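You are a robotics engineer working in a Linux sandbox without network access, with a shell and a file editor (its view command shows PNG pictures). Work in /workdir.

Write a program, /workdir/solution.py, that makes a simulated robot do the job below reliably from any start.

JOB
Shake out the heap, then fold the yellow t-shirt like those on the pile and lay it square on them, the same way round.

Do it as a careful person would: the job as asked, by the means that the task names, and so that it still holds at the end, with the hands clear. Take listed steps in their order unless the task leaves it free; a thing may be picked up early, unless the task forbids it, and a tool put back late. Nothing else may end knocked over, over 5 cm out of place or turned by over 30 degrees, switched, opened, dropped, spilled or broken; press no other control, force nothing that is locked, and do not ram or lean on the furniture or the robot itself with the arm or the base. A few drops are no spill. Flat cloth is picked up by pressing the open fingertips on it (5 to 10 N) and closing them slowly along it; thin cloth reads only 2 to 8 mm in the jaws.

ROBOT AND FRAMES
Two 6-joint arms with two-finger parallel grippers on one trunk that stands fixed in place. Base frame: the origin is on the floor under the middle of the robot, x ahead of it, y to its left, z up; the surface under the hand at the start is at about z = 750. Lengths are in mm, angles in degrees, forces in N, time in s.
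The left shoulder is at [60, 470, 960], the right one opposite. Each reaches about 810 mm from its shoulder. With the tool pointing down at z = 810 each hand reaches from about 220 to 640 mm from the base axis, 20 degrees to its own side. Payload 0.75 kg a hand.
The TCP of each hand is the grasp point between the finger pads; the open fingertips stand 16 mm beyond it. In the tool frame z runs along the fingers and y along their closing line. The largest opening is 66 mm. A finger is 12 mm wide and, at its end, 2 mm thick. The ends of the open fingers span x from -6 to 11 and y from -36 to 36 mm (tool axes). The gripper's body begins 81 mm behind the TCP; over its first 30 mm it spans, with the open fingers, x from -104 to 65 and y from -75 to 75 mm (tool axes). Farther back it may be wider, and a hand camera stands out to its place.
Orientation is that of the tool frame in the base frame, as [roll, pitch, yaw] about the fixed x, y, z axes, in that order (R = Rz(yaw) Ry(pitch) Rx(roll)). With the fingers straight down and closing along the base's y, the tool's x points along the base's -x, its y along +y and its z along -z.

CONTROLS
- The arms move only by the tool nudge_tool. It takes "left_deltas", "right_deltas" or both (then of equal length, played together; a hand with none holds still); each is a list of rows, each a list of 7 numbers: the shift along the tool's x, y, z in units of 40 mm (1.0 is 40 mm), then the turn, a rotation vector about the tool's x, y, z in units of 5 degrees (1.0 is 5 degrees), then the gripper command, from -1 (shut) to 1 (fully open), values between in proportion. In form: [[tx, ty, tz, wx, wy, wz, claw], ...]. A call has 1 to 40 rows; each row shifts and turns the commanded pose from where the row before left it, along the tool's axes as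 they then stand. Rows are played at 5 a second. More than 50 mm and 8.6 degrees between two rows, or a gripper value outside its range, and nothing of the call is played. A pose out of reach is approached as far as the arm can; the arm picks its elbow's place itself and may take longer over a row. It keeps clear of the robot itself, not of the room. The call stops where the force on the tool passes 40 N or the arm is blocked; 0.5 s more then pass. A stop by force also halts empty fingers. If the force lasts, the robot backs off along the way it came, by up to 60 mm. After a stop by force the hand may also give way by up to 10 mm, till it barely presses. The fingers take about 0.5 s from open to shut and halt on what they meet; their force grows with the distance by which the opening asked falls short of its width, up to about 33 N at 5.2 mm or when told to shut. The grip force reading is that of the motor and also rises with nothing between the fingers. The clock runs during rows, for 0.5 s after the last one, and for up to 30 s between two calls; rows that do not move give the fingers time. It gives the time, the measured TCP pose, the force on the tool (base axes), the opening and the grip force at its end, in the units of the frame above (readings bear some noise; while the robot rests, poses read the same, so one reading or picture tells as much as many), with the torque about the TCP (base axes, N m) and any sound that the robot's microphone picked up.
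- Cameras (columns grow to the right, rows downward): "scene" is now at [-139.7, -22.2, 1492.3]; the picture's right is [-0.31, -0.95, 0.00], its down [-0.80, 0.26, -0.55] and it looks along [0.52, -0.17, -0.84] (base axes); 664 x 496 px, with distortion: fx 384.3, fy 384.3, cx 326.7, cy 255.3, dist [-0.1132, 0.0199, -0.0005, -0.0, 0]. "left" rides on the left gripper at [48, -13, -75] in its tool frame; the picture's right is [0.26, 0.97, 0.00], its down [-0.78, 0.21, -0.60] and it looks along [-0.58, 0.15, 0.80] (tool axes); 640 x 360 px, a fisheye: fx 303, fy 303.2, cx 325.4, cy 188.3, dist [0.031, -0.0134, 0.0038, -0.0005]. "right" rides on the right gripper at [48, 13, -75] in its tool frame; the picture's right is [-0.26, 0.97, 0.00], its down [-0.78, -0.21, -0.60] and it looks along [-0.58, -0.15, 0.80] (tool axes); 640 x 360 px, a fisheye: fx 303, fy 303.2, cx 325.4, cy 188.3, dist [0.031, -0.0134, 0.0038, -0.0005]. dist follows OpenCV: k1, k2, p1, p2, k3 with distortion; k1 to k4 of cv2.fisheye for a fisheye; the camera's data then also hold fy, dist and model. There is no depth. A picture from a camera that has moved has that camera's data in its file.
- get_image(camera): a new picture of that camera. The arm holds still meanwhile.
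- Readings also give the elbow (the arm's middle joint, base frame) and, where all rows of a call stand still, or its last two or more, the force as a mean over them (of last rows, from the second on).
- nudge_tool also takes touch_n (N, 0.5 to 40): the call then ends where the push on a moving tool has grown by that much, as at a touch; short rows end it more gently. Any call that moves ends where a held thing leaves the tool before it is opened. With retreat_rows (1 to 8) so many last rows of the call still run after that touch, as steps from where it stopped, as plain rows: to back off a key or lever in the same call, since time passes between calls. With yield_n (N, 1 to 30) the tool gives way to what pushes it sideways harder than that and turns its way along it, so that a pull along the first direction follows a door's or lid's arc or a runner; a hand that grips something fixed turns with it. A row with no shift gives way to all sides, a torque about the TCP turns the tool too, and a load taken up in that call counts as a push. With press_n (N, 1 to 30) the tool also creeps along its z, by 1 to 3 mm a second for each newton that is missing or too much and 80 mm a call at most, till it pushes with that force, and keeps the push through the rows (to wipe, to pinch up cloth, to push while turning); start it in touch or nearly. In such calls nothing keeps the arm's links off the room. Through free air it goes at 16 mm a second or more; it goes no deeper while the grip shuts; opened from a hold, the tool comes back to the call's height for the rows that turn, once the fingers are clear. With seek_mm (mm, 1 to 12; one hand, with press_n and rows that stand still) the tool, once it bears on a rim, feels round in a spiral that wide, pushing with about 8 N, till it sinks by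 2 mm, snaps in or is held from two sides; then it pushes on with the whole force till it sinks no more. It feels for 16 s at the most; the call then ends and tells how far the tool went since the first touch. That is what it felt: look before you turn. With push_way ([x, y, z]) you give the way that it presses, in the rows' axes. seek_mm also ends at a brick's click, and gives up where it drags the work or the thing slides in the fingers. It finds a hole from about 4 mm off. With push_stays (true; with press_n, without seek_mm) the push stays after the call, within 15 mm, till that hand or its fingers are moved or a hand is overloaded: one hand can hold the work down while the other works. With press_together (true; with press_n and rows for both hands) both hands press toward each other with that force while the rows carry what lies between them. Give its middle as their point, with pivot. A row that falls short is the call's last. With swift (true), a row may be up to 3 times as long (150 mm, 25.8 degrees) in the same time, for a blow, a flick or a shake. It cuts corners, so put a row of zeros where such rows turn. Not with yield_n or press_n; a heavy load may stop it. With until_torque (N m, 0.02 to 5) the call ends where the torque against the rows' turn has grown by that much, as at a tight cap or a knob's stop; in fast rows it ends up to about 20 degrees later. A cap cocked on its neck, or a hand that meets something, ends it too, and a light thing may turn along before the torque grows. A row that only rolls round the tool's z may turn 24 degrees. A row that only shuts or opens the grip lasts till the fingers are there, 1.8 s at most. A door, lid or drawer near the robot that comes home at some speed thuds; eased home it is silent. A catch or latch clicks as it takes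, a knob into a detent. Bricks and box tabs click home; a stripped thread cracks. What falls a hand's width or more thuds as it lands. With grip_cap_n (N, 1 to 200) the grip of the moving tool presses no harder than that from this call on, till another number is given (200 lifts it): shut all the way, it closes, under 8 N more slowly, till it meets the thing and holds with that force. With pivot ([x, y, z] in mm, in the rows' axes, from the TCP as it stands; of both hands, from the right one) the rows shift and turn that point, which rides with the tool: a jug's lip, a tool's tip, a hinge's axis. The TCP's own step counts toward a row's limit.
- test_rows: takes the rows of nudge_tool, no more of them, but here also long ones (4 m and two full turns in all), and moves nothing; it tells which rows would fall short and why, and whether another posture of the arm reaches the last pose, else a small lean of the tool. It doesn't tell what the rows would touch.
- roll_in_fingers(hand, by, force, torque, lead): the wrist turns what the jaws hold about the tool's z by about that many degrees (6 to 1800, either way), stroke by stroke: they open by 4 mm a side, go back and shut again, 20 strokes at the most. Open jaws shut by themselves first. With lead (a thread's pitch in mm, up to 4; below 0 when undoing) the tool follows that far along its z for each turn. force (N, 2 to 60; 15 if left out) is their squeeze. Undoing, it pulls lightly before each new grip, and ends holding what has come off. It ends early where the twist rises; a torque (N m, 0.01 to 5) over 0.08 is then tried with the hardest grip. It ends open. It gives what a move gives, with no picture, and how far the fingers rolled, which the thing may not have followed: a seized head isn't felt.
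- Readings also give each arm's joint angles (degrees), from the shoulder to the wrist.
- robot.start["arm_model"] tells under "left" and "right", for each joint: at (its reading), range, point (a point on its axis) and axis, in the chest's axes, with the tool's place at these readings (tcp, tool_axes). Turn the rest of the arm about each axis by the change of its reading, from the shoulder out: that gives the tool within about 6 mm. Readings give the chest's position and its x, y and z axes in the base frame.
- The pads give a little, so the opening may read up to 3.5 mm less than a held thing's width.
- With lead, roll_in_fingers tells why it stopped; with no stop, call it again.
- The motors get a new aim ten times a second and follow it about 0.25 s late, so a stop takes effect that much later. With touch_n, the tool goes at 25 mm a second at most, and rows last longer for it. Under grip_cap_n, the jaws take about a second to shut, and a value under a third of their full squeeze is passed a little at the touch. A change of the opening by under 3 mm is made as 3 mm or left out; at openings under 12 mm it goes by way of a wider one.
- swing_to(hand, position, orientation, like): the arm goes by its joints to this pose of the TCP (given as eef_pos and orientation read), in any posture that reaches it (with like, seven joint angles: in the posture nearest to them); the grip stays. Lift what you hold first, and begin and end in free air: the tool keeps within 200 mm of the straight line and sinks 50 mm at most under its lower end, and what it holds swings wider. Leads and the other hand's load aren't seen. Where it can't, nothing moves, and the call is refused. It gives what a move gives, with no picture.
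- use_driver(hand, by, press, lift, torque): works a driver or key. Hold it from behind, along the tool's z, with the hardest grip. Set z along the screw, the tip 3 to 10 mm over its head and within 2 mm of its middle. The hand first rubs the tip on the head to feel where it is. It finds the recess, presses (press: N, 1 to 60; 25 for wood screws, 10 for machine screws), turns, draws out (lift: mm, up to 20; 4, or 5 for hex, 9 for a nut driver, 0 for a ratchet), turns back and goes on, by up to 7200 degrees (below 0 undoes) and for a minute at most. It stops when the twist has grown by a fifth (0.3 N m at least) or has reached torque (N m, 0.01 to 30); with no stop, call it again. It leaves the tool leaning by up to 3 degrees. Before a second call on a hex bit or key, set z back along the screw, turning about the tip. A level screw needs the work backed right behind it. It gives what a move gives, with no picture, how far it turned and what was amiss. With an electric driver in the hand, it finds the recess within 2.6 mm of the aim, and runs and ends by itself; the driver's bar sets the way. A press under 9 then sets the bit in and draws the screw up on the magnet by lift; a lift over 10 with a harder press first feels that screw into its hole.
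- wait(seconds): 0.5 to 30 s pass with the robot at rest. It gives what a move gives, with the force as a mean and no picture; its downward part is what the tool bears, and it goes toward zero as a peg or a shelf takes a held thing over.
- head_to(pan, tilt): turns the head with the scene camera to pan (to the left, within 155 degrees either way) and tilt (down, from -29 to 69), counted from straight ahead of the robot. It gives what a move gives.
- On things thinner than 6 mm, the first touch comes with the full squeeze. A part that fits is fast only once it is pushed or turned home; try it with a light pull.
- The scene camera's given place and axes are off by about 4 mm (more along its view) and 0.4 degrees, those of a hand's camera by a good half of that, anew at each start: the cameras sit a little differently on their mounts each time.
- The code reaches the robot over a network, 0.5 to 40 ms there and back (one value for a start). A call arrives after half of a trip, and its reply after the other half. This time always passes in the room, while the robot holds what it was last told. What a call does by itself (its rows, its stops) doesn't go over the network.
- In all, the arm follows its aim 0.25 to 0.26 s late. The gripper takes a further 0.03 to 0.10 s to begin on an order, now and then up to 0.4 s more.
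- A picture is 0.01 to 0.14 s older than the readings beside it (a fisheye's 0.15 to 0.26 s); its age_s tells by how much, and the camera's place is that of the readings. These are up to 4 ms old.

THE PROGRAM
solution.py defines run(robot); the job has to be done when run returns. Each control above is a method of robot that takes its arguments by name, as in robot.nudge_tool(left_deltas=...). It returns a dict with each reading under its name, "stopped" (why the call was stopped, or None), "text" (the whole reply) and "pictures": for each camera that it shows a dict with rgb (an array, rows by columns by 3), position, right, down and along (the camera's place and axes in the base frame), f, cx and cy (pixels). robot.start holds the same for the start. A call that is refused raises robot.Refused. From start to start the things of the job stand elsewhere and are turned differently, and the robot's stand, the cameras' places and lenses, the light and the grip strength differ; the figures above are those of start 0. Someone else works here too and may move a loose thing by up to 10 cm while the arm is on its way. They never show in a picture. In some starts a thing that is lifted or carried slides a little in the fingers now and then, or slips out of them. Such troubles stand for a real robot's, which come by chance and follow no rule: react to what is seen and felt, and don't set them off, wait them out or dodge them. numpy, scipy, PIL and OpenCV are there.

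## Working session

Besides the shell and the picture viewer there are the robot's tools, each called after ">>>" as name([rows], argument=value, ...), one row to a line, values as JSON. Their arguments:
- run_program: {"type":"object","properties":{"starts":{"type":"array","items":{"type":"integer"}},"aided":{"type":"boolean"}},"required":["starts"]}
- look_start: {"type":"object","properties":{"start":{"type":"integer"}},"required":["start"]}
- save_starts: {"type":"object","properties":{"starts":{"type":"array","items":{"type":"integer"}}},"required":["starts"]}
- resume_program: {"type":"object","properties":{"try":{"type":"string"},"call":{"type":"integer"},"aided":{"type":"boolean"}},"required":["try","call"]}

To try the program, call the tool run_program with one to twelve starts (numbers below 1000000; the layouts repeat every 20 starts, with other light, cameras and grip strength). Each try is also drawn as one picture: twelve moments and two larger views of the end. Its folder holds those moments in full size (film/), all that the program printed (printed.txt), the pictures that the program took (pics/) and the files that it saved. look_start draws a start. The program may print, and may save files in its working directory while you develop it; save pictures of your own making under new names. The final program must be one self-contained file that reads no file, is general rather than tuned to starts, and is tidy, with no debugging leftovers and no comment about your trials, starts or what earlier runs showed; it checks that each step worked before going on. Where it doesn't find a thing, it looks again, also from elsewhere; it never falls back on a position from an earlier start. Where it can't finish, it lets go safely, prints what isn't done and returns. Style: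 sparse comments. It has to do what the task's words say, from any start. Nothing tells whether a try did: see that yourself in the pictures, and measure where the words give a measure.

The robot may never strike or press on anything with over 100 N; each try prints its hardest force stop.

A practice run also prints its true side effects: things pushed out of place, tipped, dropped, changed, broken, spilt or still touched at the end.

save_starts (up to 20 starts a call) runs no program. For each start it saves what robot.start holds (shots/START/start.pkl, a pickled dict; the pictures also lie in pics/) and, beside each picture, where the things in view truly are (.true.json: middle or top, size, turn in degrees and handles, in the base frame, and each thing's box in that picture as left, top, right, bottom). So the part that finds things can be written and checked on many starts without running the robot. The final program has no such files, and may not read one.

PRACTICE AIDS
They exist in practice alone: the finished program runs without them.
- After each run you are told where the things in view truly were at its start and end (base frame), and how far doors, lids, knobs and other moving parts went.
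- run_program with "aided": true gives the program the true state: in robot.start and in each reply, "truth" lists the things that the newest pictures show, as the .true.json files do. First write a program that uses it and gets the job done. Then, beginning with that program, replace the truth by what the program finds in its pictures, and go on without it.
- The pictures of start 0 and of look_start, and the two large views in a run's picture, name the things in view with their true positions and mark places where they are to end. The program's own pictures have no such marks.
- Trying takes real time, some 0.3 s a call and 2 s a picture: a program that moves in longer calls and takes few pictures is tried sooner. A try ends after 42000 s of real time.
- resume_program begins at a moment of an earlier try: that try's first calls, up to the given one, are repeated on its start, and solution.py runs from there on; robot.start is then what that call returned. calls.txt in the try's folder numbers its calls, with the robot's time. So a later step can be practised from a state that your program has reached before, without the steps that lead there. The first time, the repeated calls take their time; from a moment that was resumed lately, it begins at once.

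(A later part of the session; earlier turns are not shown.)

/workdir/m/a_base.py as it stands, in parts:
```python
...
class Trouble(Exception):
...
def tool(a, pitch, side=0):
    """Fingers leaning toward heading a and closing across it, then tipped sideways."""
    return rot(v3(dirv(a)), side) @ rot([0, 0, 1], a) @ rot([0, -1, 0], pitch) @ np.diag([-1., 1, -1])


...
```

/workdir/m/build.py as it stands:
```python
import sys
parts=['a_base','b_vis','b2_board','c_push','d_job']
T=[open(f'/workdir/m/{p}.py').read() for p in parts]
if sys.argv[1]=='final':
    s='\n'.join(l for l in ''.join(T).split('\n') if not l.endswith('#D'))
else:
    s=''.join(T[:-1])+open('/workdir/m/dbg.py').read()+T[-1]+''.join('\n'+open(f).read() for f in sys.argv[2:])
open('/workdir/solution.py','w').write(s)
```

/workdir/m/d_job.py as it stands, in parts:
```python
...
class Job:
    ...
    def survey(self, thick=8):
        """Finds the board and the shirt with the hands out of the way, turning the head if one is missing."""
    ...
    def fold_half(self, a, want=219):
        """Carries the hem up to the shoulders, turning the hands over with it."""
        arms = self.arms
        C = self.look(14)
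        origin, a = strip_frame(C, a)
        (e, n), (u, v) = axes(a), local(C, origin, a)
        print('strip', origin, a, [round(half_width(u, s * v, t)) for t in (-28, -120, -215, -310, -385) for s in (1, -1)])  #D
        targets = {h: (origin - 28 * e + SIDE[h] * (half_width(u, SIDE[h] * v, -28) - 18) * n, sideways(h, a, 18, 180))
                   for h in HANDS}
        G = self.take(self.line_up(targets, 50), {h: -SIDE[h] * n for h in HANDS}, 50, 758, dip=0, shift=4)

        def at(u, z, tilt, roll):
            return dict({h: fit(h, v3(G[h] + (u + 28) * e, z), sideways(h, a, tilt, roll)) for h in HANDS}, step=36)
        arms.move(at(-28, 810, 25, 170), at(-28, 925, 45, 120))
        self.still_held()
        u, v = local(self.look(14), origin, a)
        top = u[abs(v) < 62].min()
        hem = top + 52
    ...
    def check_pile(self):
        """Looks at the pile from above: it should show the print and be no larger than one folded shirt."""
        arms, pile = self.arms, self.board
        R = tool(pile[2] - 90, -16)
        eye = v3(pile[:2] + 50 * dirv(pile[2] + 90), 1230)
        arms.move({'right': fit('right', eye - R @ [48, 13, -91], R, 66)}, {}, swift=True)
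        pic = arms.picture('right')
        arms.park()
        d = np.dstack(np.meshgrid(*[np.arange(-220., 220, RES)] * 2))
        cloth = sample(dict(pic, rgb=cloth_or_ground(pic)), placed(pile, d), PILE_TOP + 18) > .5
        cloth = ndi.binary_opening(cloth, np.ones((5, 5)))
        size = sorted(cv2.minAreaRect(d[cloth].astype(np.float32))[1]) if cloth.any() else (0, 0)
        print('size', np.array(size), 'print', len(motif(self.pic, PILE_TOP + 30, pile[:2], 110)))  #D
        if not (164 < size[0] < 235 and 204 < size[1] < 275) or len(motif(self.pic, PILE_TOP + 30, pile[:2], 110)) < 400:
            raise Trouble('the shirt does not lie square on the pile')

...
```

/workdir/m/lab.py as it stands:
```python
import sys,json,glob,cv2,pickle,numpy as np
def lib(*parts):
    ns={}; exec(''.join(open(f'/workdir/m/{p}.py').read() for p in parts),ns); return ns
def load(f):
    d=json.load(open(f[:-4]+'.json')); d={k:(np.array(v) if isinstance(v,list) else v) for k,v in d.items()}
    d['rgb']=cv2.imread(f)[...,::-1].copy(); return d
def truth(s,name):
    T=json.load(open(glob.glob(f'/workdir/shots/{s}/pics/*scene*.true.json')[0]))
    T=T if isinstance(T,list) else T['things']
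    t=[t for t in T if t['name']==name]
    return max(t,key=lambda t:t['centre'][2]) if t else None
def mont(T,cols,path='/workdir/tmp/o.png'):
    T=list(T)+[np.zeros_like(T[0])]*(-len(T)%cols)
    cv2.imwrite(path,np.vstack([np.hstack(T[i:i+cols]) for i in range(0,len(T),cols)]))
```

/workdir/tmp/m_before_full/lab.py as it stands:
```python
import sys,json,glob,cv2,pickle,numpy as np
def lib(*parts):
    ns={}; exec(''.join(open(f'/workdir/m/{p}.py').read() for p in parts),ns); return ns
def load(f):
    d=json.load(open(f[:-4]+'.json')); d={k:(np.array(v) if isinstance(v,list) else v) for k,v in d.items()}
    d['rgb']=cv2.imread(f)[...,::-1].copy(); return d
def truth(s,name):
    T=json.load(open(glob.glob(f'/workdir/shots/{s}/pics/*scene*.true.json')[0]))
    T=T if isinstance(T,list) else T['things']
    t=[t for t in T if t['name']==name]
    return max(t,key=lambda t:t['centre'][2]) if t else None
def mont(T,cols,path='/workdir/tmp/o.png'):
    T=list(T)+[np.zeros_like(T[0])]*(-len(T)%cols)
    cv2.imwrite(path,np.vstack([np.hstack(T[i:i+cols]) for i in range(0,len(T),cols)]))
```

```bash
cd /workdir; cat m/b2_board.py; cat m/dry.py; cat m/fake.py; cat m/res.py; cat m/seq.py; ls runs | tail -30
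```

```text
BOARD = np.array([130., 120.])


def lookup(im, xy):
    px = to_px(xy)
    return ndi.map_coordinates(im, [px[..., 1], px[..., 0]], order=1)


def ring(inset, count=24):
    t, (hu, hv) = np.linspace(-1, 1, count), BOARD - inset
    return np.concatenate([np.column_stack(np.broadcast_arrays(u * hu, v * hv))
                           for u, v in ((t, 1), (t, -1), (1, t), (-1, t))])


def placed(poses, points):
    return poses[..., None, :2] + turned(points, poses[..., None, 2])


def around(pose, shifts, turns):
    return pose + np.stack(np.meshgrid(shifts, shifts, turns), -1).reshape(-1, 3)


def find_board(pic, last=None):
    """Middle and collar heading of the pile's board, a slate face in a light rim, or None."""
    im = top_view(pic, TABLE + 12)
    r, g, b = im[..., 0], im[..., 1], im[..., 2]
    slate = (r > .2) & (r < .6) & (b > .93 * r) & (g > np.where(r > .3, .97, 1.04) * r) & (abs(g - b) < .1 * g)
    cloth = ndi.binary_fill_holes(yellow(im)).astype(np.float32)
    band = cv2.blur((slate & (GRID[..., 0] > 215)) * cv2.dilate(cloth, np.ones((31, 31), np.uint8)), (5, 5))
    bare = cv2.blur((b > .6) * (1 - cloth), (5, 5))
    seeds = GRID[::5, ::5][((cv2.blur(cloth, (90, 90)) > .4) & (cv2.blur(band, (130, 130)) > .012))[::5, ::5]]
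    poses = np.array([(*p, a) for p in seeds for a in range(0, 90, 6)]).reshape(-1, 3)
    score = (lookup(band - bare, placed(poses, ring(15, 12))) - lookup(band, placed(poses, ring(-5, 12)))).mean(-1)
    top = top_view(pic, PILE_TOP - 6)
    while len(poses) and score.max() > 0:
        pose = poses[score.argmax()].copy()
        score[np.linalg.norm(poses[:, :2] - pose[:2], axis=1) < 60] = 0
        white = GRID[(top[..., 2] > .8 * top[..., 0]) & (np.linalg.norm(GRID - pose[:2], axis=-1) < 85)]
        if last is None and len(white) < 200:
            continue
        far_end = heading(pose[:2] - white.mean(0)) if last is None else last[2]
        pose[2] = wrap(far_end + wrap(pose[2] - far_end, 90))
        for step in (3, 1):
            near = around(pose, step * np.arange(-5., 6), step * np.arange(-2, 2.1, .5))
            face = placed(near, ring(10))
            rise = (lookup(r, placed(near, ring(2.5))) - lookup(r, face)).clip(-.1, .35)
            rim = (lookup(band, face) * (rise + .1)).mean(-1)
            pose = near[rim.argmax()]
        if rim.max() > .08:
            return pose
    return None
import sys,os,importlib.util; sys.path[:0]=['/workdir','/workdir/m']
os.chdir('/workdir/tmp')
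sp=importlib.util.spec_from_file_location('fk','/workdir/m/fake.py'); fk=importlib.util.module_from_spec(sp); sp.loader.exec_module(fk)
import solution as so, numpy as np, cv2, time
def place(q,o,a): return np.array(o)+q[:,:1]*so.dirv(a)+q[:,1:]*so.dirv(a+90)
def sym(L): return np.array(L+[(u,-v) for u,v in L[::-1]],float)
AFTER_A=sym([(0,157),(-170,157),(-190,230),(-270,230)])
FLAT=sym([(0,157),(-260,157),(-300,230),(-370,210),(-432,50)])
STRIP=sym([(0,69),(-412,92),(-428,50),(-415,1)])
PACK=sym([(-152,95),(-352,88),(-371,50),(-358,1)])
real=so.shirt_mask
for s in map(int,sys.argv[1:]):
    f=fk.Fake(s); st={'k':0}; rng=np.random.default_rng(s); A=rng.uniform(-4,4); O=so.HEM+rng.uniform(-10,10,2)+[6,0]
    def sm(pic,pile,z):
        if st['k']==0: return real(pic,st['b0'],z)
        q={1:place(AFTER_A,(520,80),rng.uniform(-1,1)-15),2:place(FLAT,O,A),3:place(STRIP,O,A),4:place(PACK,O,A)}[st['k']]
        m=np.zeros((len(so.XS),len(so.YS)),np.uint8); cv2.fillPoly(m,[so.to_px(q).astype(np.int32)],1); return m
    so.shirt_mask=sm; so.hand_offset=lambda *a:np.zeros(6); so.find_tip=lambda pic,g,w,z:g
    def board(pic=None,last=None):
        t=[t for t in f.truth if t['name']=='shirt board'][0]; return np.array([*t['centre'][:2],so.wrap(t['yaw']+90)])
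    so.find_board=board; st['b0']=board()
    def stroke(arms,K,h,p,x,o=so.__dict__.setdefault('o_stroke',so.stroke)):
        o(arms,K,h,p); b=board(); d=K[-1,2]-K[0,2]; c=K[-1,:2]+so.turned(b[:2]-K[0,:2],d)+rng.normal(0,7,2); d+=rng.normal(0,3)
        print('   stroke',st['k'],h,p,np.round(b),'->',np.round(c),round(b[2]+d),'left',round(so.stretch_of_left(np.r_[c,b[2]+d])))
        for t in f.truth[1:]: t['centre'][:2]=c; t['yaw']=b[2]+d-90
    so.stroke=stroke
    def stage(name,k):
        o=so.__dict__.setdefault('o_'+name,getattr(so.Job,name))
        def g(self,*a,**kw):
            if name=='fold_half': st['k']=3
            r=o(self,*a,**kw); st['k']=k; return r
        setattr(so.Job,name,g)
    for name,k in (("hang_by_ends",1),("shake_by_hem",2),("fold_half",4)): stage(name,k)
    so.Job.stretch=lambda self,m,z,p,slack,span:(self.arms.move(so.pair(m,230 if span>300 else 152,z,p)),230 if span>300 else 152)[1]; so.table_mask=lambda p:((so.GRID[...,1]>-620)&(so.GRID[...,0]<900)).astype(np.uint8); so.Arms.width=lambda s,h:max(s.state[h+'_gripper_width'],7)
    t0=time.time(); so.run(f); print(s,'time',round(f.t),'cpu',round(time.time()-t0),[l.strip().split(', in ')[-1] for l in open('log.txt') if 'SHORT' in l or 'Not done' in l or 'again' in l or 'File' in l]); os.system('cp log.txt last.txt'); so.LOG.truncate(0); so.LOG.seek(0)
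import pickle, json, sys, numpy as np
sys.path.insert(0,'/workdir/lib')
import ik, fake as f0
from scipy.spatial.transform import Rotation as Rot
class Fake(f0.Fake):
    def swing_to(s, hand, position, orientation, like=None):
        s.p[hand]=np.array(position); s.R[hand]=Rot.from_euler('xyz',orientation,degrees=True).as_matrix()
        s.q[hand]=ik.ik(hand,np.array(like)[ik.J],s.p[hand],s.R[hand])[0]; s.t+=2
        return s.reply()
    def reply(s):
        r=f0.Fake.reply(s)
        for h in s.q: r[h+'_contact_force']=[0,0,max(0,3*(757-(s.p[h]+16*s.R[h][:,2])[2]))]
        return r
    def nudge_tool(s, **k):
        r=f0.Fake.nudge_tool(s, **k)
        for h in s.q:
            if s.q[h][4]<8 or abs(s.q[h][3])>140: s.w(h+' wrist',1,np.round(s.q[h]).tolist())
        if s.warn:
            f=sys._getframe(1); t=[]
            while f: t.append(f'{f.f_code.co_name}:{f.f_lineno}'); f=f.f_back
            w={k:v for k,v in s.warn.items() if 'low' not in k or 'pinch' not in str(t)}; s.warn={}
            if w: print('   ',[x for x in t if not x.startswith(('move','call','nudge'))][:3],w)
        return r
"""python3 m/res.py RUN : the end state from above, in the pile's frame, with its outline and the 25 mm limit"""
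import sys,re,ast; sys.path.insert(0,'/workdir/m')
from lab import *
from scipy.optimize import minimize
n=lib('a_base','b_vis','b2_board'); globals().update({k:n[k] for k in 'sample project placed ring axes local rot v3 dirv'.split()})
A=lambda s:np.array(re.findall(r'-?\d+\.?\d*(?:e[-+]\d+)?',s),float)
def register(pic,b):
    im=cv2.GaussianBlur(pic['rgb'].astype(np.float32),(0,0),.8); r,g,bl=im[...,0]+1,im[...,1],im[...,2]
    white=np.percentile(im[...,2],80)
    tab=np.median(im[im[...,2]>=white],0); im=im/tab; r,g,bl=im[...,0]+1e-3,im[...,1],im[...,2]
    slate=((r>.17)&(r<.6)&(bl>.93*r)&(g>1.0*r)&(bl<1.12*g)).astype(np.float32); bare=(bl>.62).astype(np.float32); rim=((r>.5)&(bl<.8*r)&(bl>.55*r)).astype(np.float32)
    P=[np.column_stack([placed(b,ring(k,30)),np.full(120,762)]) for k in (11,3,-7)]
    def cam(x):
        R=rot(x[:3],1); return dict(pic,position=pic['position']+x[3:]*4,**{k:R@pic[k] for k in('right','down','along')})
    best=None
    for sig,starts in ((6,[np.array([i,j,0,0,0,0.]) for i in(-4,0,4) for j in(-4,0,4)]),(2,None),(1,None)):
        S,B,M=[cv2.GaussianBlur(m,(0,0),sig) for m in(slate,bare,rim)]
        def f(x):
            U=[project(cam(x),p)[:,::-1].T for p in P]; L=lambda m,k:n['ndi'].map_coordinates(m,U[k],order=1).mean()
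            return -(L(S,0)-L(B,0)+.5*L(M,1)-L(S,2)+.5*L(B,2))+.0008*(x**2).sum()
        best=min((minimize(f,x,method='Powell',options=dict(xtol=.05,ftol=1e-3)) for x in starts or [best.x]),key=lambda r:r.fun)
    return cam(best.x)
T=[]
for d in sorted(sum([glob.glob(f'/workdir/runs/{r}'+('' if 'start' in r else '_start*')) for r in sys.argv[1:]],[]),key=lambda d:(d.split('/')[-1][:3],int(d.split('start')[-1]))):
    L=open(d+'/log.txt').read()
    if 'END shirt board' not in L: continue
    E=[A(x) for x in re.findall(r'^END .*?(\[.*)',L,re.M)]; b=np.r_[E[-1][:2],E[-1][3]+90]; top=max(E,key=lambda e:e[2]); p=np.r_[top[:2],top[3]+90]
    pic=register(load(sorted(glob.glob(d+'/pics/*right.png'))[-1]),b)
    K=1.3; U,V=np.meshgrid(np.arange(165,-165,-1/K),np.arange(150,-150,-1/K),indexing='ij'); e,nn=axes(p[2])
    im=sample(pic,p[:2]+U[...,None]*e+V[...,None]*nn,822+(-U/115*8).clip(-8,8))[...,::-1].clip(0,255).astype(np.uint8).copy()
    px=lambda u,v:(int((150-v)*K),int((165-u)*K))
    for m,c in((0,(255,0,0)),(25,(0,0,255)),(-25,(0,0,255))): cv2.rectangle(im,px(114.5+m,94.5+m),px(-114.5-m,-94.5-m),c,1)
    t=re.findall(r'^    T (.*)',L,re.M)[-1]; a=A(t); own,neck,cor=a[:12].reshape(4,3),a[12:15],a[20:32].reshape(4,3)
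    for q,c in [(neck,(255,0,0))]+[(q,(0,0,255)) for q in own]+[(q,(0,160,0)) for q in cor]: cv2.circle(im,px(*local(q[:2],p[:2],p[2])),3,c,-1)
    print(d.split('/')[-1],'neck',np.round(local(neck[:2],p[:2],p[2])),'centre',np.round(local(a[17:19],p[:2],p[2])),'top',a[16],'pile on board',np.round(local(p[:2],b[:2],b[2])),p[2]-b[2])
    v=re.findall(r'^variant.*',L,re.M); cv2.putText(im,d.split('/')[-1]+' '+re.sub(r"[{}' ]",'',v[0].split('{')[1] if v and '{' in v[0] else ''),(5,15),0,.45,(255,0,0),1)
    T.append(im)
mont(T,4)
"""python3 m/seq.py RUN starts tags : top views of scene pictures with true marks"""
import sys,re,ast; sys.path.insert(0,'/workdir/m')
from lab import *
n=lib('a_base','b_vis')
def shots(run,s):
    d=f'/workdir/runs/{run}_start{s}'; L=open(d+'/log.txt').read().split('\n'); G=[]
    for i,l in enumerate(L):
        if re.match(r'#\d+ get_image',l):
            m=re.match(r'    T (\[\[.*\]\]) (\[.*?\])',L[i+1]); G.append((l.split()[2],m and (np.array(ast.literal_eval(m[1])),np.array(ast.literal_eval(m[2])))))
    F=sorted(glob.glob(d+'/pics/*.png')); F=F[len(F)-len(G):]
    return [(f,g,t) for f,(g,t) in zip(F,G)]
def view(f,t,z,x=(700,190),y=(270,-270),k=.8):
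    U,V=np.meshgrid(np.arange(x[0],x[1],-1/k),np.arange(y[0],y[1],-1/k),indexing='ij')
    im=n['sample'](load(f),np.dstack([U,V]),z)[...,::-1].astype(np.uint8).copy()
    if t:
        for p,c in [(q,(0,0,255)) for q in t[0]]+[(t[1],(255,0,0))]:
            cv2.circle(im,(int((y[0]-p[1])*k),int((x[0]-p[0])*k)),3,c,-1)
    return im
if __name__=='__main__':
    run=sys.argv[1]; T=[]; specs=[a.split(':') for a in sys.argv[3:]]
    for s in sys.argv[2].split(','):
        S=shots(run,s)
        for tag,k,z,*w in specs:
            m=[q for q in S if re.search(tag,q[1]) and q[1].endswith('.s')]
            w=int(w[0]) if w else 270
            im=view(m[int(k)][0],m[int(k)][2],int(z),y=(w,-w)) if -len(m)<=int(k)<len(m) else np.zeros((408,int(w*1.6),3),np.uint8)
            cv2.putText(im,s,(4,14),0,.5,(255,0,0),2); T.append(im)
    per=len(specs); rows=[np.hstack(T[i:i+per]) for i in range(0,len(T),per)]
    mont(rows,max(1,2100//rows[0].shape[1]))
033_start19
033_start2
033_start3
033_start5
033_start7
033_start9
034_start11
034_start12
034_start13
034_start14
034_start16
034_start17
034_start18
034_start2
034_start4
034_start6
034_start7
034_start8
035_start0
035_start1
035_start11
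035_start12
035_start14
035_start17
035_start19
035_start2
035_start3
035_start5
035_start7
035_start9
```

```bash
cd /workdir; python3 - <<'E'
s=open('m/d_job.py').read()
s=s.replace("""for t in (-28, -120, -215, -310, -385) for s in (1, -1)])  #D
""","""for t in (-28, -120, -215, -310, -385) for s in (1, -1)])  #D
        if u.min() > -380 or abs(v).max() > 140:
            raise Trouble('the shirt does not lie in a strip')
""")
s=s.replace("""        arms, pile = self.arms, self.board
        R = tool(pile[2] - 90, -16)""","""        if not self.laid:
            raise Trouble('the shirt is not on the pile')
        self.survey()
        arms, pile = self.arms, self.board
        R = tool(pile[2] - 90, -16)""")
open('m/d_job.py','w').write(s)
E
python3 m/build.py dev; time python3 m/dry.py 2 6 | grep -v platform
```

```text
   stroke 0 right 0 [ 427. -331.  -31.] -> [ 436. -332.] -21 left 949
   stroke 0 right 14 [ 436. -332.  -21.] -> [ 423. -365.] -11 left 944
    ['fold_half:1081', 'g:31', 'twice:900'] {'hands': (-41, 2)}
   stroke 4 right 14 [ 423. -365.  -11.] -> [ 420. -236.] 22 left 748
   stroke 4 right 14 [ 420. -236.   22.] -> [ 434. -367.] -13 left 958
   stroke 4 right 14 [ 434. -367.  -13.] -> [ 463. -250.] -13 left 881
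   stroke 4 right 0 [ 463. -250.  -13.] -> [ 428. -343.] -27 left 969
2 time 239 cpu 4 ['Not done: the shirt does not lie square on the pile', 'run', 'check_pile']
   stroke 0 right 14 [ 497. -311.  -27.] -> [ 462. -459.] 6 left 998
    ['fold_half:1081', 'g:31', 'twice:900'] {'hands': (-38, 2)}
    ['fold_half:1082', 'g:31', 'twice:900'] {'hands': (-38, 1)}
   stroke 4 right 14 [ 462. -459.    6.] -> [ 410. -225.] 18 left 745
   stroke 4 right 14 [ 410. -225.   18.] -> [ 421. -296.] -2 left 863
   stroke 4 right 0 [ 421. -296.   -2.] -> [ 498. -316.] -18 left 967
6 time 225 cpu 3 ['Not done: the shirt does not lie square on the pile', 'run', 'check_pile']
real	0m7.427s
user	0m7.415s
sys	0m0.217s
```

```bash
cd /workdir; python3 m/dry.py 0 4 9 | grep -v platform; sed -n 1078,1084p solution.py; grep -n "hands" lib/fake.py
```

```text
    ['fold_half:1081', 'g:31', 'twice:900'] {'hands': (-39, 2)}
    ['fold_half:1082', 'g:31', 'twice:900'] {'hands': (-39, 1)}
    ['hover:802', 'take_tips:854', 'shake_by_collar:948'] {'hands': (-4, 10)}
    ['take_tips:862', 'shake_by_collar:948', 'twice:900'] {'hands': (-9, 1)}
    ['shake_by_collar:949', 'twice:900', 'fold_and_lay:1181'] {'hands': (-6, 2)}
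    ['shake_by_collar:951', 'twice:900', 'fold_and_lay:1181'] {'hands': (-42, 18)}
    ['withdraw:218', 'shake_by_collar:954', 'twice:900'] {'hands': (-42, 1)}
    ['fold_half:1081', 'g:31', 'twice:900'] {'hands': (-39, 2)}
    ['fold_half:1082', 'g:31', 'twice:900'] {'hands': (-39, 1)}
   stroke 4 right 14 [ 400. -417.   -9.] -> [ 398. -255.] 24 left 746
   stroke 4 right 14 [ 398. -255.   24.] -> [ 411. -417.] -19 left 1003
0 time 384 cpu 3 ['Trying again: the fold is not neat', 'Not done: the shirt does not lie square on the pile', 'run', 'check_pile']
    ['fold_half:1082', 'g:31', 'twice:900'] {'hands': (-40, 0)}
    ['hover:802', 'take_tips:854', 'shake_by_collar:948'] {'hands': (-10, 12)}
    ['take_tips:862', 'shake_by_collar:948', 'twice:900'] {'hands': (-9, 0)}
    ['shake_by_collar:949', 'twice:900', 'fold_and_lay:1181'] {'hands': (-13, 1)}
    ['shake_by_collar:951', 'twice:900', 'fold_and_lay:1181'] {'hands': (-42, 18)}
    ['withdraw:218', 'shake_by_collar:954', 'twice:900'] {'hands': (-42, 1)}
    ['fold_half:1082', 'g:31', 'twice:900'] {'hands': (-40, 0)}
   stroke 4 right 14 [ 455. -352.   25.] -> [ 407. -265.] 24 left 759
   stroke 4 right 14 [ 407. -265.   24.] -> [ 450. -352.] 26 left 849
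4 time 380 cpu 3 ['Trying again: the fold is not neat', 'Not done: the shirt does not lie square on the pile', 'run', 'check_pile']
    ['fold_half:1082', 'g:31', 'twice:900'] {'hands': (-38, 1)}
    ['hover:802', 'take_tips:854', 'shake_by_collar:948'] {'hands': (-2, 12)}
    ['take_tips:862', 'shake_by_collar:948', 'twice:900'] {'hands': (-8, 1)}
    ['shake_by_collar:949', 'twice:900', 'fold_and_lay:1181'] {'hands': (-6, 0)}
    ['shake_by_collar:951', 'twice:900', 'fold_and_lay:1181'] {'hands': (-42, 18)}
    ['withdraw:218', 'shake_by_collar:954', 'twice:900'] {'hands': (-42, 1)}
    ['fold_half:1082', 'g:31', 'twice:900'] {'hands': (-38, 1)}
   stroke 4 right 14 [ 382. -352.   -4.] -> [ 370. -259.] 11 left 769
   stroke 4 right 14 [ 370. -259.   11.] -> [ 375. -356.] -4 left 893
9 time 382 cpu 3 ['Trying again: the fold is not neat', 'Not done: the shirt does not lie square on the pile', 'run', 'check_pile']
            if abs(length - want) < 5:
                break
            hem += 1.5 * np.clip(want - length, -15, 15)
            arms.move(at(hem, 788, 36, 36), at(hem, 783, 36, 36))
        arms.move(each(by((0, 0, 5), 22), rows=2), dict({h: by(v3(SIDE[h] * 42 * n, 4)) for h in HANDS}, step=16),
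                  each(by((0, 0, 60), back=30)))
        arms.park()
42:            if dd < 45: s.w('hands', -dd, i)
```

>>> run_program(starts=[0,1,3,4,5,7,9,14,15,18,19,2], aided=true)

```text
start 0: the program ran to its end; ended at 432 s after 354 calls; force stops 0; side effects: none; picture: runs/036_start0/film.png
truly, at the start (base frame, mm): t-shirt middle [338.0, -33.0, 780.0], its own corners (two of the hem, then the upper outer ends) [[312.0, -38.0, 762.0], [333.0, -50.0, 751.0], [383.0, -129.0, 751.0], [327.0, 71.0, 766.0]], the middle of its top edge [391.0, -21.0, 752.0], 22% lying open; folded t-shirt middle [400.0, -419.0, 793.0], turned -99.0 degrees; folded t-shirt middle [401.0, -425.0, 772.0], turned -100.0 degrees; shirt board middle [400.0, -417.0, 756.0], turned -99.0 degrees
truly, at the end (base frame, mm): t-shirt middle [348.0, 41.0, 758.0], its own corners (two of the hem, then the upper outer ends) [[366.0, -170.0, 764.0], [477.0, 66.0, 754.0], [297.0, 260.0, 772.0], [443.0, -86.0, 751.0]], the middle of its top edge [428.0, 158.0, 756.0], 50% lying open; folded t-shirt middle [400.0, -419.0, 793.0], turned -99.0 degrees; folded t-shirt middle [401.0, -425.0, 772.0], turned -100.0 degrees; shirt board middle [400.0, -417.0, 756.0], turned -99.0 degrees

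start 1: the program ran to its end; ended at 169 s after 135 calls; force stops 1, the hardest at 40 N; side effects: none; picture: runs/036_start1/film.png
truly, at the start (base frame, mm): t-shirt middle [488.0, -6.0, 780.0], its own corners (two of the hem, then the upper outer ends) [[462.0, -9.0, 762.0], [482.0, -23.0, 751.0], [527.0, -105.0, 751.0], [484.0, 98.0, 766.0]], the middle of its top edge [542.0, 2.0, 752.0], 22% lying open; folded t-shirt middle [458.0, -376.0, 793.0], turned -65.0 degrees; folded t-shirt middle [459.0, -378.0, 772.0], turned -66.0 degrees; shirt board middle [457.0, -375.0, 756.0], turned -65.0 degrees
truly, at the end (base frame, mm): t-shirt middle [440.0, -392.0, 821.0], its own corners (two of the hem, then the upper outer ends) [[475.0, -340.0, 809.0], [535.0, -445.0, 813.0], [500.0, -393.0, 808.0], [444.0, -338.0, 834.0]], the middle of its top edge [549.0, -323.0, 805.0], 26% lying open; folded t-shirt middle [473.0, -374.0, 793.0], turned -58.0 degrees; folded t-shirt middle [472.0, -376.0, 772.0], turned -59.0 degrees; shirt board middle [472.0, -373.0, 756.0], turned -59.0 degrees

start 3: the program ran to its end; ended at 203 s after 157 calls; force stops 1, the hardest at 40 N; side effects: none; picture: runs/036_start3/film.png
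truly, at the start (base frame, mm): t-shirt middle [410.0, -9.0, 780.0], its own corners (two of the hem, then the upper outer ends) [[392.0, -28.0, 762.0], [416.0, -27.0, 751.0], [502.0, -63.0, 751.0], [343.0, 70.0, 766.0]], the middle of its top edge [448.0, 31.0, 752.0], 21% lying open; folded t-shirt middle [420.0, -435.0, 793.0], turned -60.0 degrees; folded t-shirt middle [420.0, -437.0, 772.0], turned -62.0 degrees; shirt board middle [419.0, -434.0, 756.0], turned -61.0 degrees
truly, at the end (base frame, mm): t-shirt middle [382.0, -459.0, 821.0], its own corners (two of the hem, then the upper outer ends) [[420.0, -385.0, 809.0], [462.0, -493.0, 809.0], [431.0, -484.0, 818.0], [397.0, -400.0, 819.0]], the middle of its top edge [500.0, -407.0, 805.0], 26% lying open; folded t-shirt middle [423.0, -442.0, 793.0], turned -63.0 degrees; folded t-shirt middle [423.0, -445.0, 772.0], turned -64.0 degrees; shirt board middle [421.0, -441.0, 756.0], turned -63.0 degrees

start 4: the program ran to its end; ended at 584 s after 448 calls; force stops 2, the hardest at 48 N; side effects: none; picture: runs/036_start4/film.png
truly, at the start (base frame, mm): t-shirt middle [422.0, 59.0, 780.0], its own corners (two of the hem, then the upper outer ends) [[399.0, 47.0, 762.0], [423.0, 40.0, 751.0], [493.0, -21.0, 751.0], [383.0, 155.0, 766.0]], the middle of its top edge [471.0, 85.0, 752.0], 22% lying open; folded t-shirt middle [456.0, -353.0, 793.0], turned -64.0 degrees; folded t-shirt middle [456.0, -356.0, 772.0], turned -65.0 degrees; shirt board middle [455.0, -352.0, 756.0], turned -65.0 degrees
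truly, at the end (base frame, mm): t-shirt middle [425.0, -385.0, 820.0], its own corners (two of the hem, then the upper outer ends) [[474.0, -295.0, 812.0], [509.0, -456.0, 796.0], [501.0, -440.0, 813.0], [427.0, -357.0, 831.0]], the middle of its top edge [544.0, -340.0, 806.0], 28% lying open; folded t-shirt middle [449.0, -366.0, 793.0], turned -61.0 degrees; folded t-shirt middle [450.0, -368.0, 772.0], turned -63.0 degrees; shirt board middle [448.0, -365.0, 756.0], turned -62.0 degrees

start 5: the program ran to its end; ended at 191 s after 149 calls; force stops 0; side effects: none; picture: runs/036_start5/film.png
truly, at the start (base frame, mm): t-shirt middle [483.0, 81.0, 780.0], its own corners (two of the hem, then the upper outer ends) [[458.0, 71.0, 762.0], [481.0, 63.0, 751.0], [546.0, -4.0, 751.0], [451.0, 180.0, 766.0]], the middle of its top edge [533.0, 103.0, 752.0], 22% lying open; folded t-shirt middle [436.0, -307.0, 793.0], turned -93.0 degrees; folded t-shirt middle [437.0, -309.0, 772.0], turned -94.0 degrees; shirt board middle [435.0, -306.0, 756.0], turned -93.0 degrees
truly, at the end (base frame, mm): t-shirt middle [409.0, -316.0, 820.0], its own corners (two of the hem, then the upper outer ends) [[445.0, -263.0, 805.0], [487.0, -400.0, 811.0], [429.0, -385.0, 819.0], [460.0, -259.0, 818.0]], the middle of its top edge [532.0, -319.0, 805.0], 28% lying open; folded t-shirt middle [440.0, -314.0, 793.0], turned -92.0 degrees; folded t-shirt middle [442.0, -315.0, 772.0], turned -94.0 degrees; shirt board middle [440.0, -311.0, 756.0], turned -93.0 degrees

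start 7: the program ran to its end; ended at 194 s after 151 calls; force stops 0; side effects: none; picture: runs/036_start7/film.png
truly, at the start (base frame, mm): t-shirt middle [362.0, -95.0, 780.0], its own corners (two of the hem, then the upper outer ends) [[336.0, -97.0, 762.0], [355.0, -112.0, 751.0], [397.0, -195.0, 751.0], [362.0, 9.0, 766.0]], the middle of its top edge [417.0, -89.0, 752.0], 22% lying open; folded t-shirt middle [371.0, -383.0, 793.0], turned -73.0 degrees; folded t-shirt middle [373.0, -379.0, 772.0], turned -74.0 degrees; shirt board middle [371.0, -382.0, 756.0], turned -74.0 degrees
truly, at the end (base frame, mm): t-shirt middle [341.0, -379.0, 819.0], its own corners (two of the hem, then the upper outer ends) [[395.0, -313.0, 808.0], [420.0, -453.0, 807.0], [407.0, -415.0, 812.0], [354.0, -288.0, 820.0]], the middle of its top edge [472.0, -360.0, 805.0], 29% lying open; folded t-shirt middle [362.0, -384.0, 793.0], turned -83.0 degrees; folded t-shirt middle [366.0, -377.0, 772.0], turned -84.0 degrees; shirt board middle [362.0, -382.0, 756.0], turned -83.0 degrees

start 9: the program ran to its end; ended at 660 s after 590 calls; force stops 3, the hardest at 45 N; side effects: none; picture: runs/036_start9/film.png
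truly, at the start (base frame, mm): t-shirt middle [445.0, -23.0, 780.0], its own corners (two of the hem, then the upper outer ends) [[419.0, -27.0, 762.0], [439.0, -40.0, 751.0], [488.0, -120.0, 751.0], [436.0, 81.0, 766.0]], the middle of its top edge [499.0, -13.0, 752.0], 22% lying open; folded t-shirt middle [382.0, -354.0, 793.0], turned -94.0 degrees; folded t-shirt middle [384.0, -356.0, 772.0], turned -95.0 degrees; shirt board middle [382.0, -352.0, 756.0], turned -94.0 degrees
truly, at the end (base frame, mm): t-shirt middle [484.0, 47.0, 762.0], its own corners (two of the hem, then the upper outer ends) [[439.0, 155.0, 767.0], [415.0, -21.0, 766.0], [431.0, -30.0, 759.0], [486.0, 145.0, 751.0]], the middle of its top edge [358.0, 35.0, 752.0], 35% lying open; folded t-shirt middle [382.0, -354.0, 793.0], turned -94.0 degrees; folded t-shirt middle [384.0, -356.0, 772.0], turned -95.0 degrees; shirt board middle [382.0, -352.0, 756.0], turned -94.0 degrees

start 14: the program ran to its end; ended at 308 s after 225 calls; force stops 0; side effects: none; picture: runs/036_start14/film.png
truly, at the start (base frame, mm): t-shirt middle [444.0, -133.0, 780.0], its own corners (two of the hem, then the upper outer ends) [[420.0, -144.0, 762.0], [443.0, -152.0, 751.0], [511.0, -215.0, 751.0], [408.0, -36.0, 766.0]], the middle of its top edge [493.0, -109.0, 752.0], 22% lying open; folded t-shirt middle [383.0, -439.0, 793.0], turned -80.0 degrees; folded t-shirt middle [386.0, -432.0, 772.0], turned -81.0 degrees; shirt board middle [382.0, -438.0, 756.0], turned -80.0 degrees
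truly, at the end (base frame, mm): t-shirt middle [431.0, 16.0, 760.0], its own corners (two of the hem, then the upper outer ends) [[575.0, 108.0, 751.0], [654.0, -57.0, 752.0], [331.0, -100.0, 770.0], [298.0, 117.0, 751.0]], the middle of its top edge [304.0, -1.0, 786.0], 66% lying open; folded t-shirt middle [383.0, -439.0, 793.0], turned -80.0 degrees; folded t-shirt middle [386.0, -432.0, 772.0], turned -81.0 degrees; shirt board middle [382.0, -438.0, 756.0], turned -80.0 degrees

start 15: the program ran to its end; ended at 265 s after 203 calls; force stops 0; side effects: none; picture: runs/036_start15/film.png
truly, at the start (base frame, mm): t-shirt middle [384.0, 27.0, 780.0], its own corners (two of the hem, then the upper outer ends) [[360.0, 16.0, 762.0], [383.0, 8.0, 751.0], [450.0, -56.0, 751.0], [349.0, 125.0, 766.0]], the middle of its top edge [433.0, 50.0, 752.0], 22% lying open; folded t-shirt middle [485.0, -301.0, 793.0], turned -60.0 degrees; folded t-shirt middle [485.0, -304.0, 772.0], turned -61.0 degrees; shirt board middle [484.0, -300.0, 756.0], turned -60.0 degrees
truly, at the end (base frame, mm): t-shirt middle [469.0, -319.0, 814.0], its own corners (two of the hem, then the upper outer ends) [[505.0, -248.0, 806.0], [569.0, -353.0, 806.0], [536.0, -319.0, 808.0], [453.0, -264.0, 821.0]], the middle of its top edge [587.0, -275.0, 805.0], 26% lying open; shirt board middle [478.0, -311.0, 756.0], turned -62.0 degrees; folded t-shirt middle [523.0, -282.0, 793.0], turned -54.0 degrees; folded t-shirt middle [515.0, -283.0, 772.0], turned -50.0 degrees

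start 18: the program ran to its end; ended at 220 s after 168 calls; force stops 4, the hardest at 50 N; side effects: pile board was pushed out of place; picture: runs/036_start18/film.png
truly, at the start (base frame, mm): t-shirt middle [423.0, 74.0, 780.0], its own corners (two of the hem, then the upper outer ends) [[398.0, 69.0, 762.0], [419.0, 57.0, 751.0], [472.0, -20.0, 751.0], [410.0, 177.0, 766.0]], the middle of its top edge [477.0, 87.0, 752.0], 22% lying open; folded t-shirt middle [503.0, -331.0, 793.0], turned -106.0 degrees; folded t-shirt middle [503.0, -332.0, 772.0], turned -107.0 degrees; shirt board middle [503.0, -329.0, 756.0], turned -107.0 degrees
truly, at the end (base frame, mm): t-shirt middle [468.0, -316.0, 819.0], its own corners (two of the hem, then the upper outer ends) [[525.0, -310.0, 808.0], [505.0, -365.0, 809.0], [501.0, -367.0, 818.0], [525.0, -273.0, 821.0]], the middle of its top edge [583.0, -380.0, 805.0], 26% lying open; shirt board middle [414.0, -310.0, 756.0], turned -102.0 degrees; folded t-shirt middle [502.0, -329.0, 793.0], turned -106.0 degrees; folded t-shirt middle [486.0, -326.0, 772.0], turned -106.0 degrees

start 19: the program ran to its end; ended at 667 s after 551 calls; force stops 2, the hardest at 48 N; side effects: none; picture: runs/036_start19/film.png
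truly, at the start (base frame, mm): t-shirt middle [450.0, -186.0, 780.0], its own corners (two of the hem, then the upper outer ends) [[423.0, -186.0, 762.0], [441.0, -203.0, 751.0], [472.0, -290.0, 751.0], [462.0, -83.0, 766.0]], the middle of its top edge [504.0, -188.0, 752.0], 22% lying open; folded t-shirt middle [401.0, -467.0, 793.0], turned -90.0 degrees; folded t-shirt middle [403.0, -467.0, 772.0], turned -91.0 degrees; shirt board middle [401.0, -466.0, 756.0], turned -91.0 degrees
truly, at the end (base frame, mm): t-shirt middle [374.0, -487.0, 820.0], its own corners (two of the hem, then the upper outer ends) [[437.0, -350.0, 773.0], [375.0, -533.0, 813.0], [397.0, -556.0, 815.0], [485.0, -443.0, 839.0]], the middle of its top edge [477.0, -584.0, 794.0], 31% lying open; folded t-shirt middle [394.0, -476.0, 793.0], turned -96.0 degrees; folded t-shirt middle [395.0, -480.0, 772.0], turned -97.0 degrees; shirt board middle [394.0, -474.0, 756.0], turned -97.0 degrees

start 2: the program ran to its end; ended at 183 s after 148 calls; force stops 0; side effects: pile board was pushed out of place; picture: runs/036_start2/film.png
truly, at the start (base frame, mm): t-shirt middle [489.0, 43.0, 780.0], its own corners (two of the hem, then the upper outer ends) [[464.0, 37.0, 762.0], [485.0, 25.0, 751.0], [540.0, -51.0, 751.0], [473.0, 146.0, 766.0]], the middle of its top edge [543.0, 57.0, 752.0], 22% lying open; folded t-shirt middle [426.0, -332.0, 793.0], turned -120.0 degrees; folded t-shirt middle [426.0, -328.0, 772.0], turned -122.0 degrees; shirt board middle [427.0, -331.0, 756.0], turned -121.0 degrees
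truly, at the end (base frame, mm): t-shirt middle [342.0, -350.0, 822.0], its own corners (two of the hem, then the upper outer ends) [[394.0, -282.0, 810.0], [411.0, -426.0, 808.0], [368.0, -383.0, 813.0], [378.0, -310.0, 830.0]], the middle of its top edge [465.0, -374.0, 805.0], 27% lying open; folded t-shirt middle [361.0, -344.0, 793.0], turned -89.0 degrees; folded t-shirt middle [363.0, -342.0, 772.0], turned -90.0 degrees; shirt board middle [361.0, -342.0, 756.0], turned -89.0 degrees
```

```bash
cd /workdir; python3 m/res.py 036; for s in 0 1 2 3 4 5 7 9 14 15 18 19; do echo "== $s"; grep -E "^(Trying|Not done|neat|size|hem |strip|tuck|fold |top |variant)" runs/036_start$s/log.txt | cut -c1-230; done
```

```text
036_start0 neck [-63. 574.] centre [-123.  446.] top 786.0 pile on board [ 0. -2.] 0.0
036_start1 neck [91.  3.] centre [-38.   2.] top 850.0 pile on board [ 0. -1.] 1.0
036_start2 neck [103. -32.] centre [-19.  -6.] top 857.0 pile on board [-0. -2.] 0.0
036_start3 neck [84. -4.] centre [-44.   3.] top 857.0 pile on board [ 1. -2.] 0.0
036_start4 neck [ 96. -23.] centre [-30.  -5.] top 849.0 pile on board [ 0. -1.] 1.0
036_start5 neck [92. -2.] centre [-31.  -3.] top 847.0 pile on board [ 0. -3.] 1.0
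036_start7 neck [112.  10.] centre [-20.   8.] top 859.0 pile on board [-0. -2.] 0.0
036_start9 neck [-51. 386.] centre [ 74. 407.] top 800.0 pile on board [ 0. -2.] 0.0
036_start14 neck [ -2. 445.] centre [126. 440.] top 795.0 pile on board [ 1. -1.] 0.0
036_start15 neck [ 56. -32.] centre [-65.   2.] top 846.0 pile on board [ 7. -4.] -4.0
036_start18 neck [ 92. -27.] centre [-36.   3.] top 843.0 pile on board [16.  2.] 0.0
036_start19 neck [ 94. -99.] centre [-19. -13.] top 860.0 pile on board [ 0. -2.] 1.0
== 0
variant 0 {'u': -330, 'end': 242, 'redo': 1}
hem 0 0 area 26.5
hem 97.1 -6 area 94.3
hem 96.8 0 area 137.6
fold right 154.3 218
fold left 148.6 176.7
strip [660.3  -9.4] -3.8 [71, 65, 72, 73, 77, 79, 90, 83, 85, 87]
top -367.4 length 228.1
top -367.4 length 216.1
neat 228.3 [[89, 89, 89, 95, 98, 94, 87, 84, 84, 84], [83, 81, 81, 81, 82, 82, 81, 82, 83, 84]]
Trying again: the fold is not neat
hem 0 0 area 34.7
hem 69.3 165 area 42.4
hem 87.1 177 area 45.9
hem 69.5 9 area 54.5
hem 64.0 -60 area 66.0
hem 97.3 -3 area 106.4
hem 93.8 0 area 132.6
hem 0 0 area 46.5
Trying again: the cloth slipped from a hand
hem 51.9 162 area 56.6
hem 95.2 -18 area 71.8
hem 97.7 3 area 137.7
hem 48.8 -159 area 56.1
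Not done: the shirt would not lie flat
Not done: the shirt is not on the pile
== 1
variant 1 {'u': -330, 'end': 242, 'redo': 0}
hem 0 0 area 27.3
hem 98.3 -12 area 94.8
hem 97.6 0 area 135.3
fold right 153.7 218
fold left 156.9 177.0
strip [668.   30.2] 3.4 [70, 70, 73, 73, 76, 74, 72, 75, 75, 74]
top -362.8 length 236.6
top -362.8 length 215.0
neat 233.3 [[78, 78, 81, 81, 81, 82, 82, 82, 82, 81], [80, 84, 85, 86, 85, 85, 84, 83, 83, 82]]
size [179.2 234.3] print 1672
== 2
variant 2 {'u': -330, 'end': 232, 'redo': 0}
hem 0 0 area 27.4
hem 96.0 -12 area 96.0
hem 98.0 0 area 135.9
fold right 157.1 210.2
fold left 151.2 177.7
strip [656.4  12.6] 1.5 [78, 77, 79, 80, 79, 79, 75, 75, 81, 75]
top -361.1 length 230.7
top -361.1 length 213.6
neat 232.6 [[85, 90, 92, 92, 92, 93, 93, 93, 92, 90], [83, 84, 88, 88, 90, 90, 91, 91, 91, 90]]
Not done: the pile is not back in its place
size [236. 326.] print 2076
Not done: the shirt does not lie square on the pile
== 3
variant 3 {'u': -330, 'end': 242, 'redo': 0}
hem 0 0 area 25.3
hem 94.2 0 area 92.8
hem 98.3 0 area 133.8
fold right 154.8 198.8
fold left 145.2 185.4
strip [660.8  18.7] 1.3 [74, 78, 81, 80, 80, 78, 76, 76, 76, 74]
top -350.8 length 235.5
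top -350.8 length 217.6
neat 237.9 [[82, 83, 83, 86, 87, 88, 89, 90, 90, 89], [84, 93, 95, 95, 94, 94, 94, 92, 92, 91]]
size [271.1 306.5] print 1843
Not done: the shirt does not lie square on the pile
== 4
variant 4 {'u': -330, 'end': 232, 'redo': 1}
hem 0 0 area 24.7
hem 95.3 3 area 92.2
hem 97.9 0 area 133.8
fold right 153.9 218
fold left 144.3 161.4
strip [645.7  12.6] 0.4 [76, 72, 76, 78, 77, 79, 90, 79, 77, 79]
top -359.4 length 225.6
top -359.4 length 219.7
neat 236.1 [[82, 83, 85, 91, 95, 88, 86, 86, 87, 87], [84, 83, 83, 83, 83, 82, 84, 85, 87, 87]]
Trying again: the fold is not neat
Trying again: the cloth slipped from a hand
Trying again: the fingers caught no cloth
hem 0 0 area 38.5
hem 57.9 177 area 38.2
hem 57.4 168 area 59.8
hem 56.2 -9 area 48.4
hem 91.3 9 area 106.8
hem 95.9 0 area 125.2
hem 92.4 -3 area 126.3
hem 92.5 -3 area 129.4
fold right 148.3 195.0
fold left 152.0 168.3
tuck left 157.7 -270
tuck left 104.8 -350
tuck left 105.5 -270
strip [667.5   0.9] 11.7 [77, 90, 89, 85, 84, 78, 71, 77, 62, 63]
top -376.6 length 218.0
neat 231.0 [[94, 88, 86, 86, 87, 88, 88, 89, 89, 90], [101, 105, 104, 98, 97, 95, 94, 93, 91, 89]]
size [209.6 330.5] print 1680
Not done: the shirt does not lie square on the pile
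== 5
variant 5 {'u': -330, 'end': 242, 'redo': 0}
hem 0 0 area 25.6
hem 96.7 -9 area 96.8
hem 98.2 3 area 132.3
fold right 154.1 185.4
fold left 152.8 177.0
strip [651.4  20.9] 0.8 [80, 76, 83, 81, 84, 84, 88, 88, 91, 89]
top -362.6 length 225.2
top -362.6 length 217.3
neat 230.0 [[91, 92, 91, 92, 93, 94, 94, 95, 95, 95], [93, 93, 93, 94, 96, 96, 96, 95, 95, 95]]
size [250.2 387.8] print 2056
Not done: the shirt does not lie square on the pile
== 7
variant 7 {'u': -330, 'end': 242, 'redo': 0}
hem 0 0 area 26.4
hem 94.6 0 area 90.6
hem 97.8 -3 area 140.4
fold right 154.5 218
fold left 144.8 194
strip [648.4  29.6] 2.1 [68, 71, 71, 71, 72, 71, 85, 74, 70, 79]
top -347.8 length 225.3
top -347.8 length 217.3
neat 229.2 [[78, 78, 93, 95, 90, 84, 85, 87, 88, 88], [98, 98, 98, 97, 95, 93, 89, 90, 90, 88]]
size [249.8 402.6] print 1813
Not done: the shirt does not lie square on the pile
== 9
variant 9 {'u': -330, 'end': 242, 'redo': 1}
hem 0 0 area 26.6
hem 98.0 -9 area 92.9
hem 95.1 0 area 135.6
fold right 153.1 218
fold left 154.4 176.9
strip [643.7  23.5] 2.4 [72, 73, 78, 78, 80, 80, 83, 79, 78, 80]
top -369.8 length 224.2
top -369.8 length 217.8
neat 235.8 [[72, 82, 88, 87, 87, 82, 82, 83, 84, 85], [87, 86, 85, 85, 84, 84, 85, 85, 85, 84]]
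Trying again: the fold is not neat
hem 0 0 area 38.2
hem 61.4 -174 area 58.3
Trying again: the cloth slipped from a hand
hem 66.2 -177 area 60.8
hem 79.8 -48 area 72.8
hem 91.8 0 area 129.9
hem 95.2 0 area 133.3
fold right 151.4 196.0
fold left 144.0 165.2
tuck left 104.4 -330
strip [657.3 -18.8] -7.8 [75, 70, 77, 77, 71, 78, 86, 75, 58, 73]
top -372.1 length 223.8
neat 239.1 [[102, 108, 108, 111, 114, 114, 116, 115, 112, 104], [84, 88, 90, 92, 94, 98, 101, 104, 106, 106]]
Trying again: the fold is not neat
Trying again: the fingers caught no cloth
Trying again: the cloth slipped from a hand
hem 0 0 area 44.2
Trying again: the fingers caught no cloth
hem 0 0 area 44.8
Trying again: the fingers caught no cloth
hem 0 0 area 44.8
Trying again: the fingers caught no cloth
hem 0 0 area 44.7
Trying again: the fingers caught no cloth
hem 0 0 area 44.6
Trying again: the fingers caught no cloth
hem 0 0 area 45.6
Trying again: the fingers caught no cloth
hem 0 0 area 45.7
Trying again: the fingers caught no cloth
hem 0 0 area 45.4
Trying again: the fingers caught no cloth
hem 0 0 area 46.3
Trying again: the fingers caught no cloth
hem 49.1 135 area 46.3
Trying again: the fingers caught no cloth
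hem 48.4 138 area 46.8
Trying again: the cloth slipped from a hand
hem 61.4 153 area 52.2
Trying again: the fingers caught no cloth
Not done: the shirt would not lie flat
Not done: the shirt is not on the pile
== 14
variant 14 {'u': -330, 'end': 232, 'redo': 0}
hem 0 0 area 25.8
hem 97.2 3 area 94.3
hem 98.0 3 area 127.9
hem 93.1 3 area 123.5
hem 96.8 0 area 120.7
hem 92.5 0 area 116.2
hem 90.0 0 area 117.1
hem 86.4 -3 area 116.6
hem 89.8 -3 area 117.1
hem 87.0 0 area 118.6
hem 94.9 -3 area 97.5
hem 85.4 -3 area 102.6
Not done: the shirt would not lie flat
Not done: the shirt is not on the pile
== 15
variant 15 {'u': -330, 'end': 232, 'redo': 0}
hem 0 0 area 25.4
hem 94.6 3 area 94.8
hem 97.5 -3 area 138.5
fold right 158.3 218
fold left 154.2 175.6
tuck left 122.3 -310
tuck left 120.8 -300
tuck left 129.7 -300
strip [648.5  18.2] 1.6 [80, 79, 79, 83, 76, 80, 87, 83, 71, 90]
top -380.7 length 230.4
top -380.7 length 218.2
neat 243.0 [[80, 92, 99, 98, 96, 96, 97, 97, 99, 96], [87, 91, 93, 94, 94, 94, 95, 95, 95, 95]]
size [214.8 421.4] print 1978
Not done: the shirt does not lie square on the pile
== 18
variant 18 {'u': -330, 'end': 232, 'redo': 0}
hem 0 0 area 28.0
hem 94.9 0 area 92.7
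hem 97.6 -3 area 137.4
fold right 155.8 208.0
fold left 156.8 173.3
strip [661.   14.7] -0.9 [67, 67, 73, 73, 76, 74, 74, 76, 83, 77]
top -363.4 length 238.5
top -363.4 length 216.0
neat 239.0 [[84, 84, 82, 81, 81, 80, 80, 81, 82, 82], [78, 80, 80, 79, 80, 80, 81, 81, 82, 82]]
Not done: stopped in row 1 (right hand): the force on the tool passed its limit at 41 N (the readings are from after the stop); the commanded pose is now the measured one
size [228.9 414.9] print 2093
Not done: the shirt does not lie square on the pile
== 19
variant 19 {'u': -330, 'end': 232, 'redo': 1}
hem 0 0 area 27.5
hem 96.5 -12 area 95.9
hem 95.5 -3 area 139.1
fold right 155.4 218
fold left 144.9 168.8
tuck left 127.6 -300
strip [667.6  -5.7] -5.9 [75, 79, 82, 84, 90, 85, 87, 85, 81, 86]
top -388.4 length 244.1
top -388.4 length 222.1
neat 244.8 [[88, 92, 96, 96, 95, 96, 97, 97, 98, 96], [80, 82, 83, 85, 87, 88, 90, 92, 94, 95]]
Trying again: the fold is not neat
Trying again: the fingers caught no cloth
hem 48.8 72 area 81.9
hem 52.7 -159 area 46.8
hem 95.4 -57 area 84.1
hem 92.1 0 area 129.3
hem 98.3 3 area 126.1
hem 91.1 0 area 134.7
fold right 141.9 213.9
fold left 137.1 165.5
tuck left 111.0 -350
tuck left 108.1 -290
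tuck left 110.3 -330
strip [657.1  -2.6] -5.7 [78, 64, 76, 76, 70, 84, 101, 91, 92, 96]
top -379.3 length 241.9
top -379.3 length 225.6
neat 250.9 [[114, 125, 131, 132, 132, 129, 123, 118, 112, 102], [82, 84, 85, 86, 86, 87, 88, 88, 88, 89]]
Trying again: the fold is not neat
Trying again: the fingers caught no cloth
hem 50.1 84 area 79.7
hem 84.7 -57 area 71.6
hem 90.9 6 area 136.6
hem 95.8 0 area 138.0
fold right 154.6 198.3
fold left 143.1 167.7
strip [664.8  -1.5] -2.3 [77, 72, 77, 78, 70, 77, 85, 77, 76, 82]
top -383.6 length 234.0
top -383.6 length 211.6
neat 238.2 [[103, 107, 110, 110, 107, 103, 99, 95, 91, 86], [73, 76, 82, 87, 87, 84, 83, 84, 85, 86]]
size [224. 232.] print 1647
```

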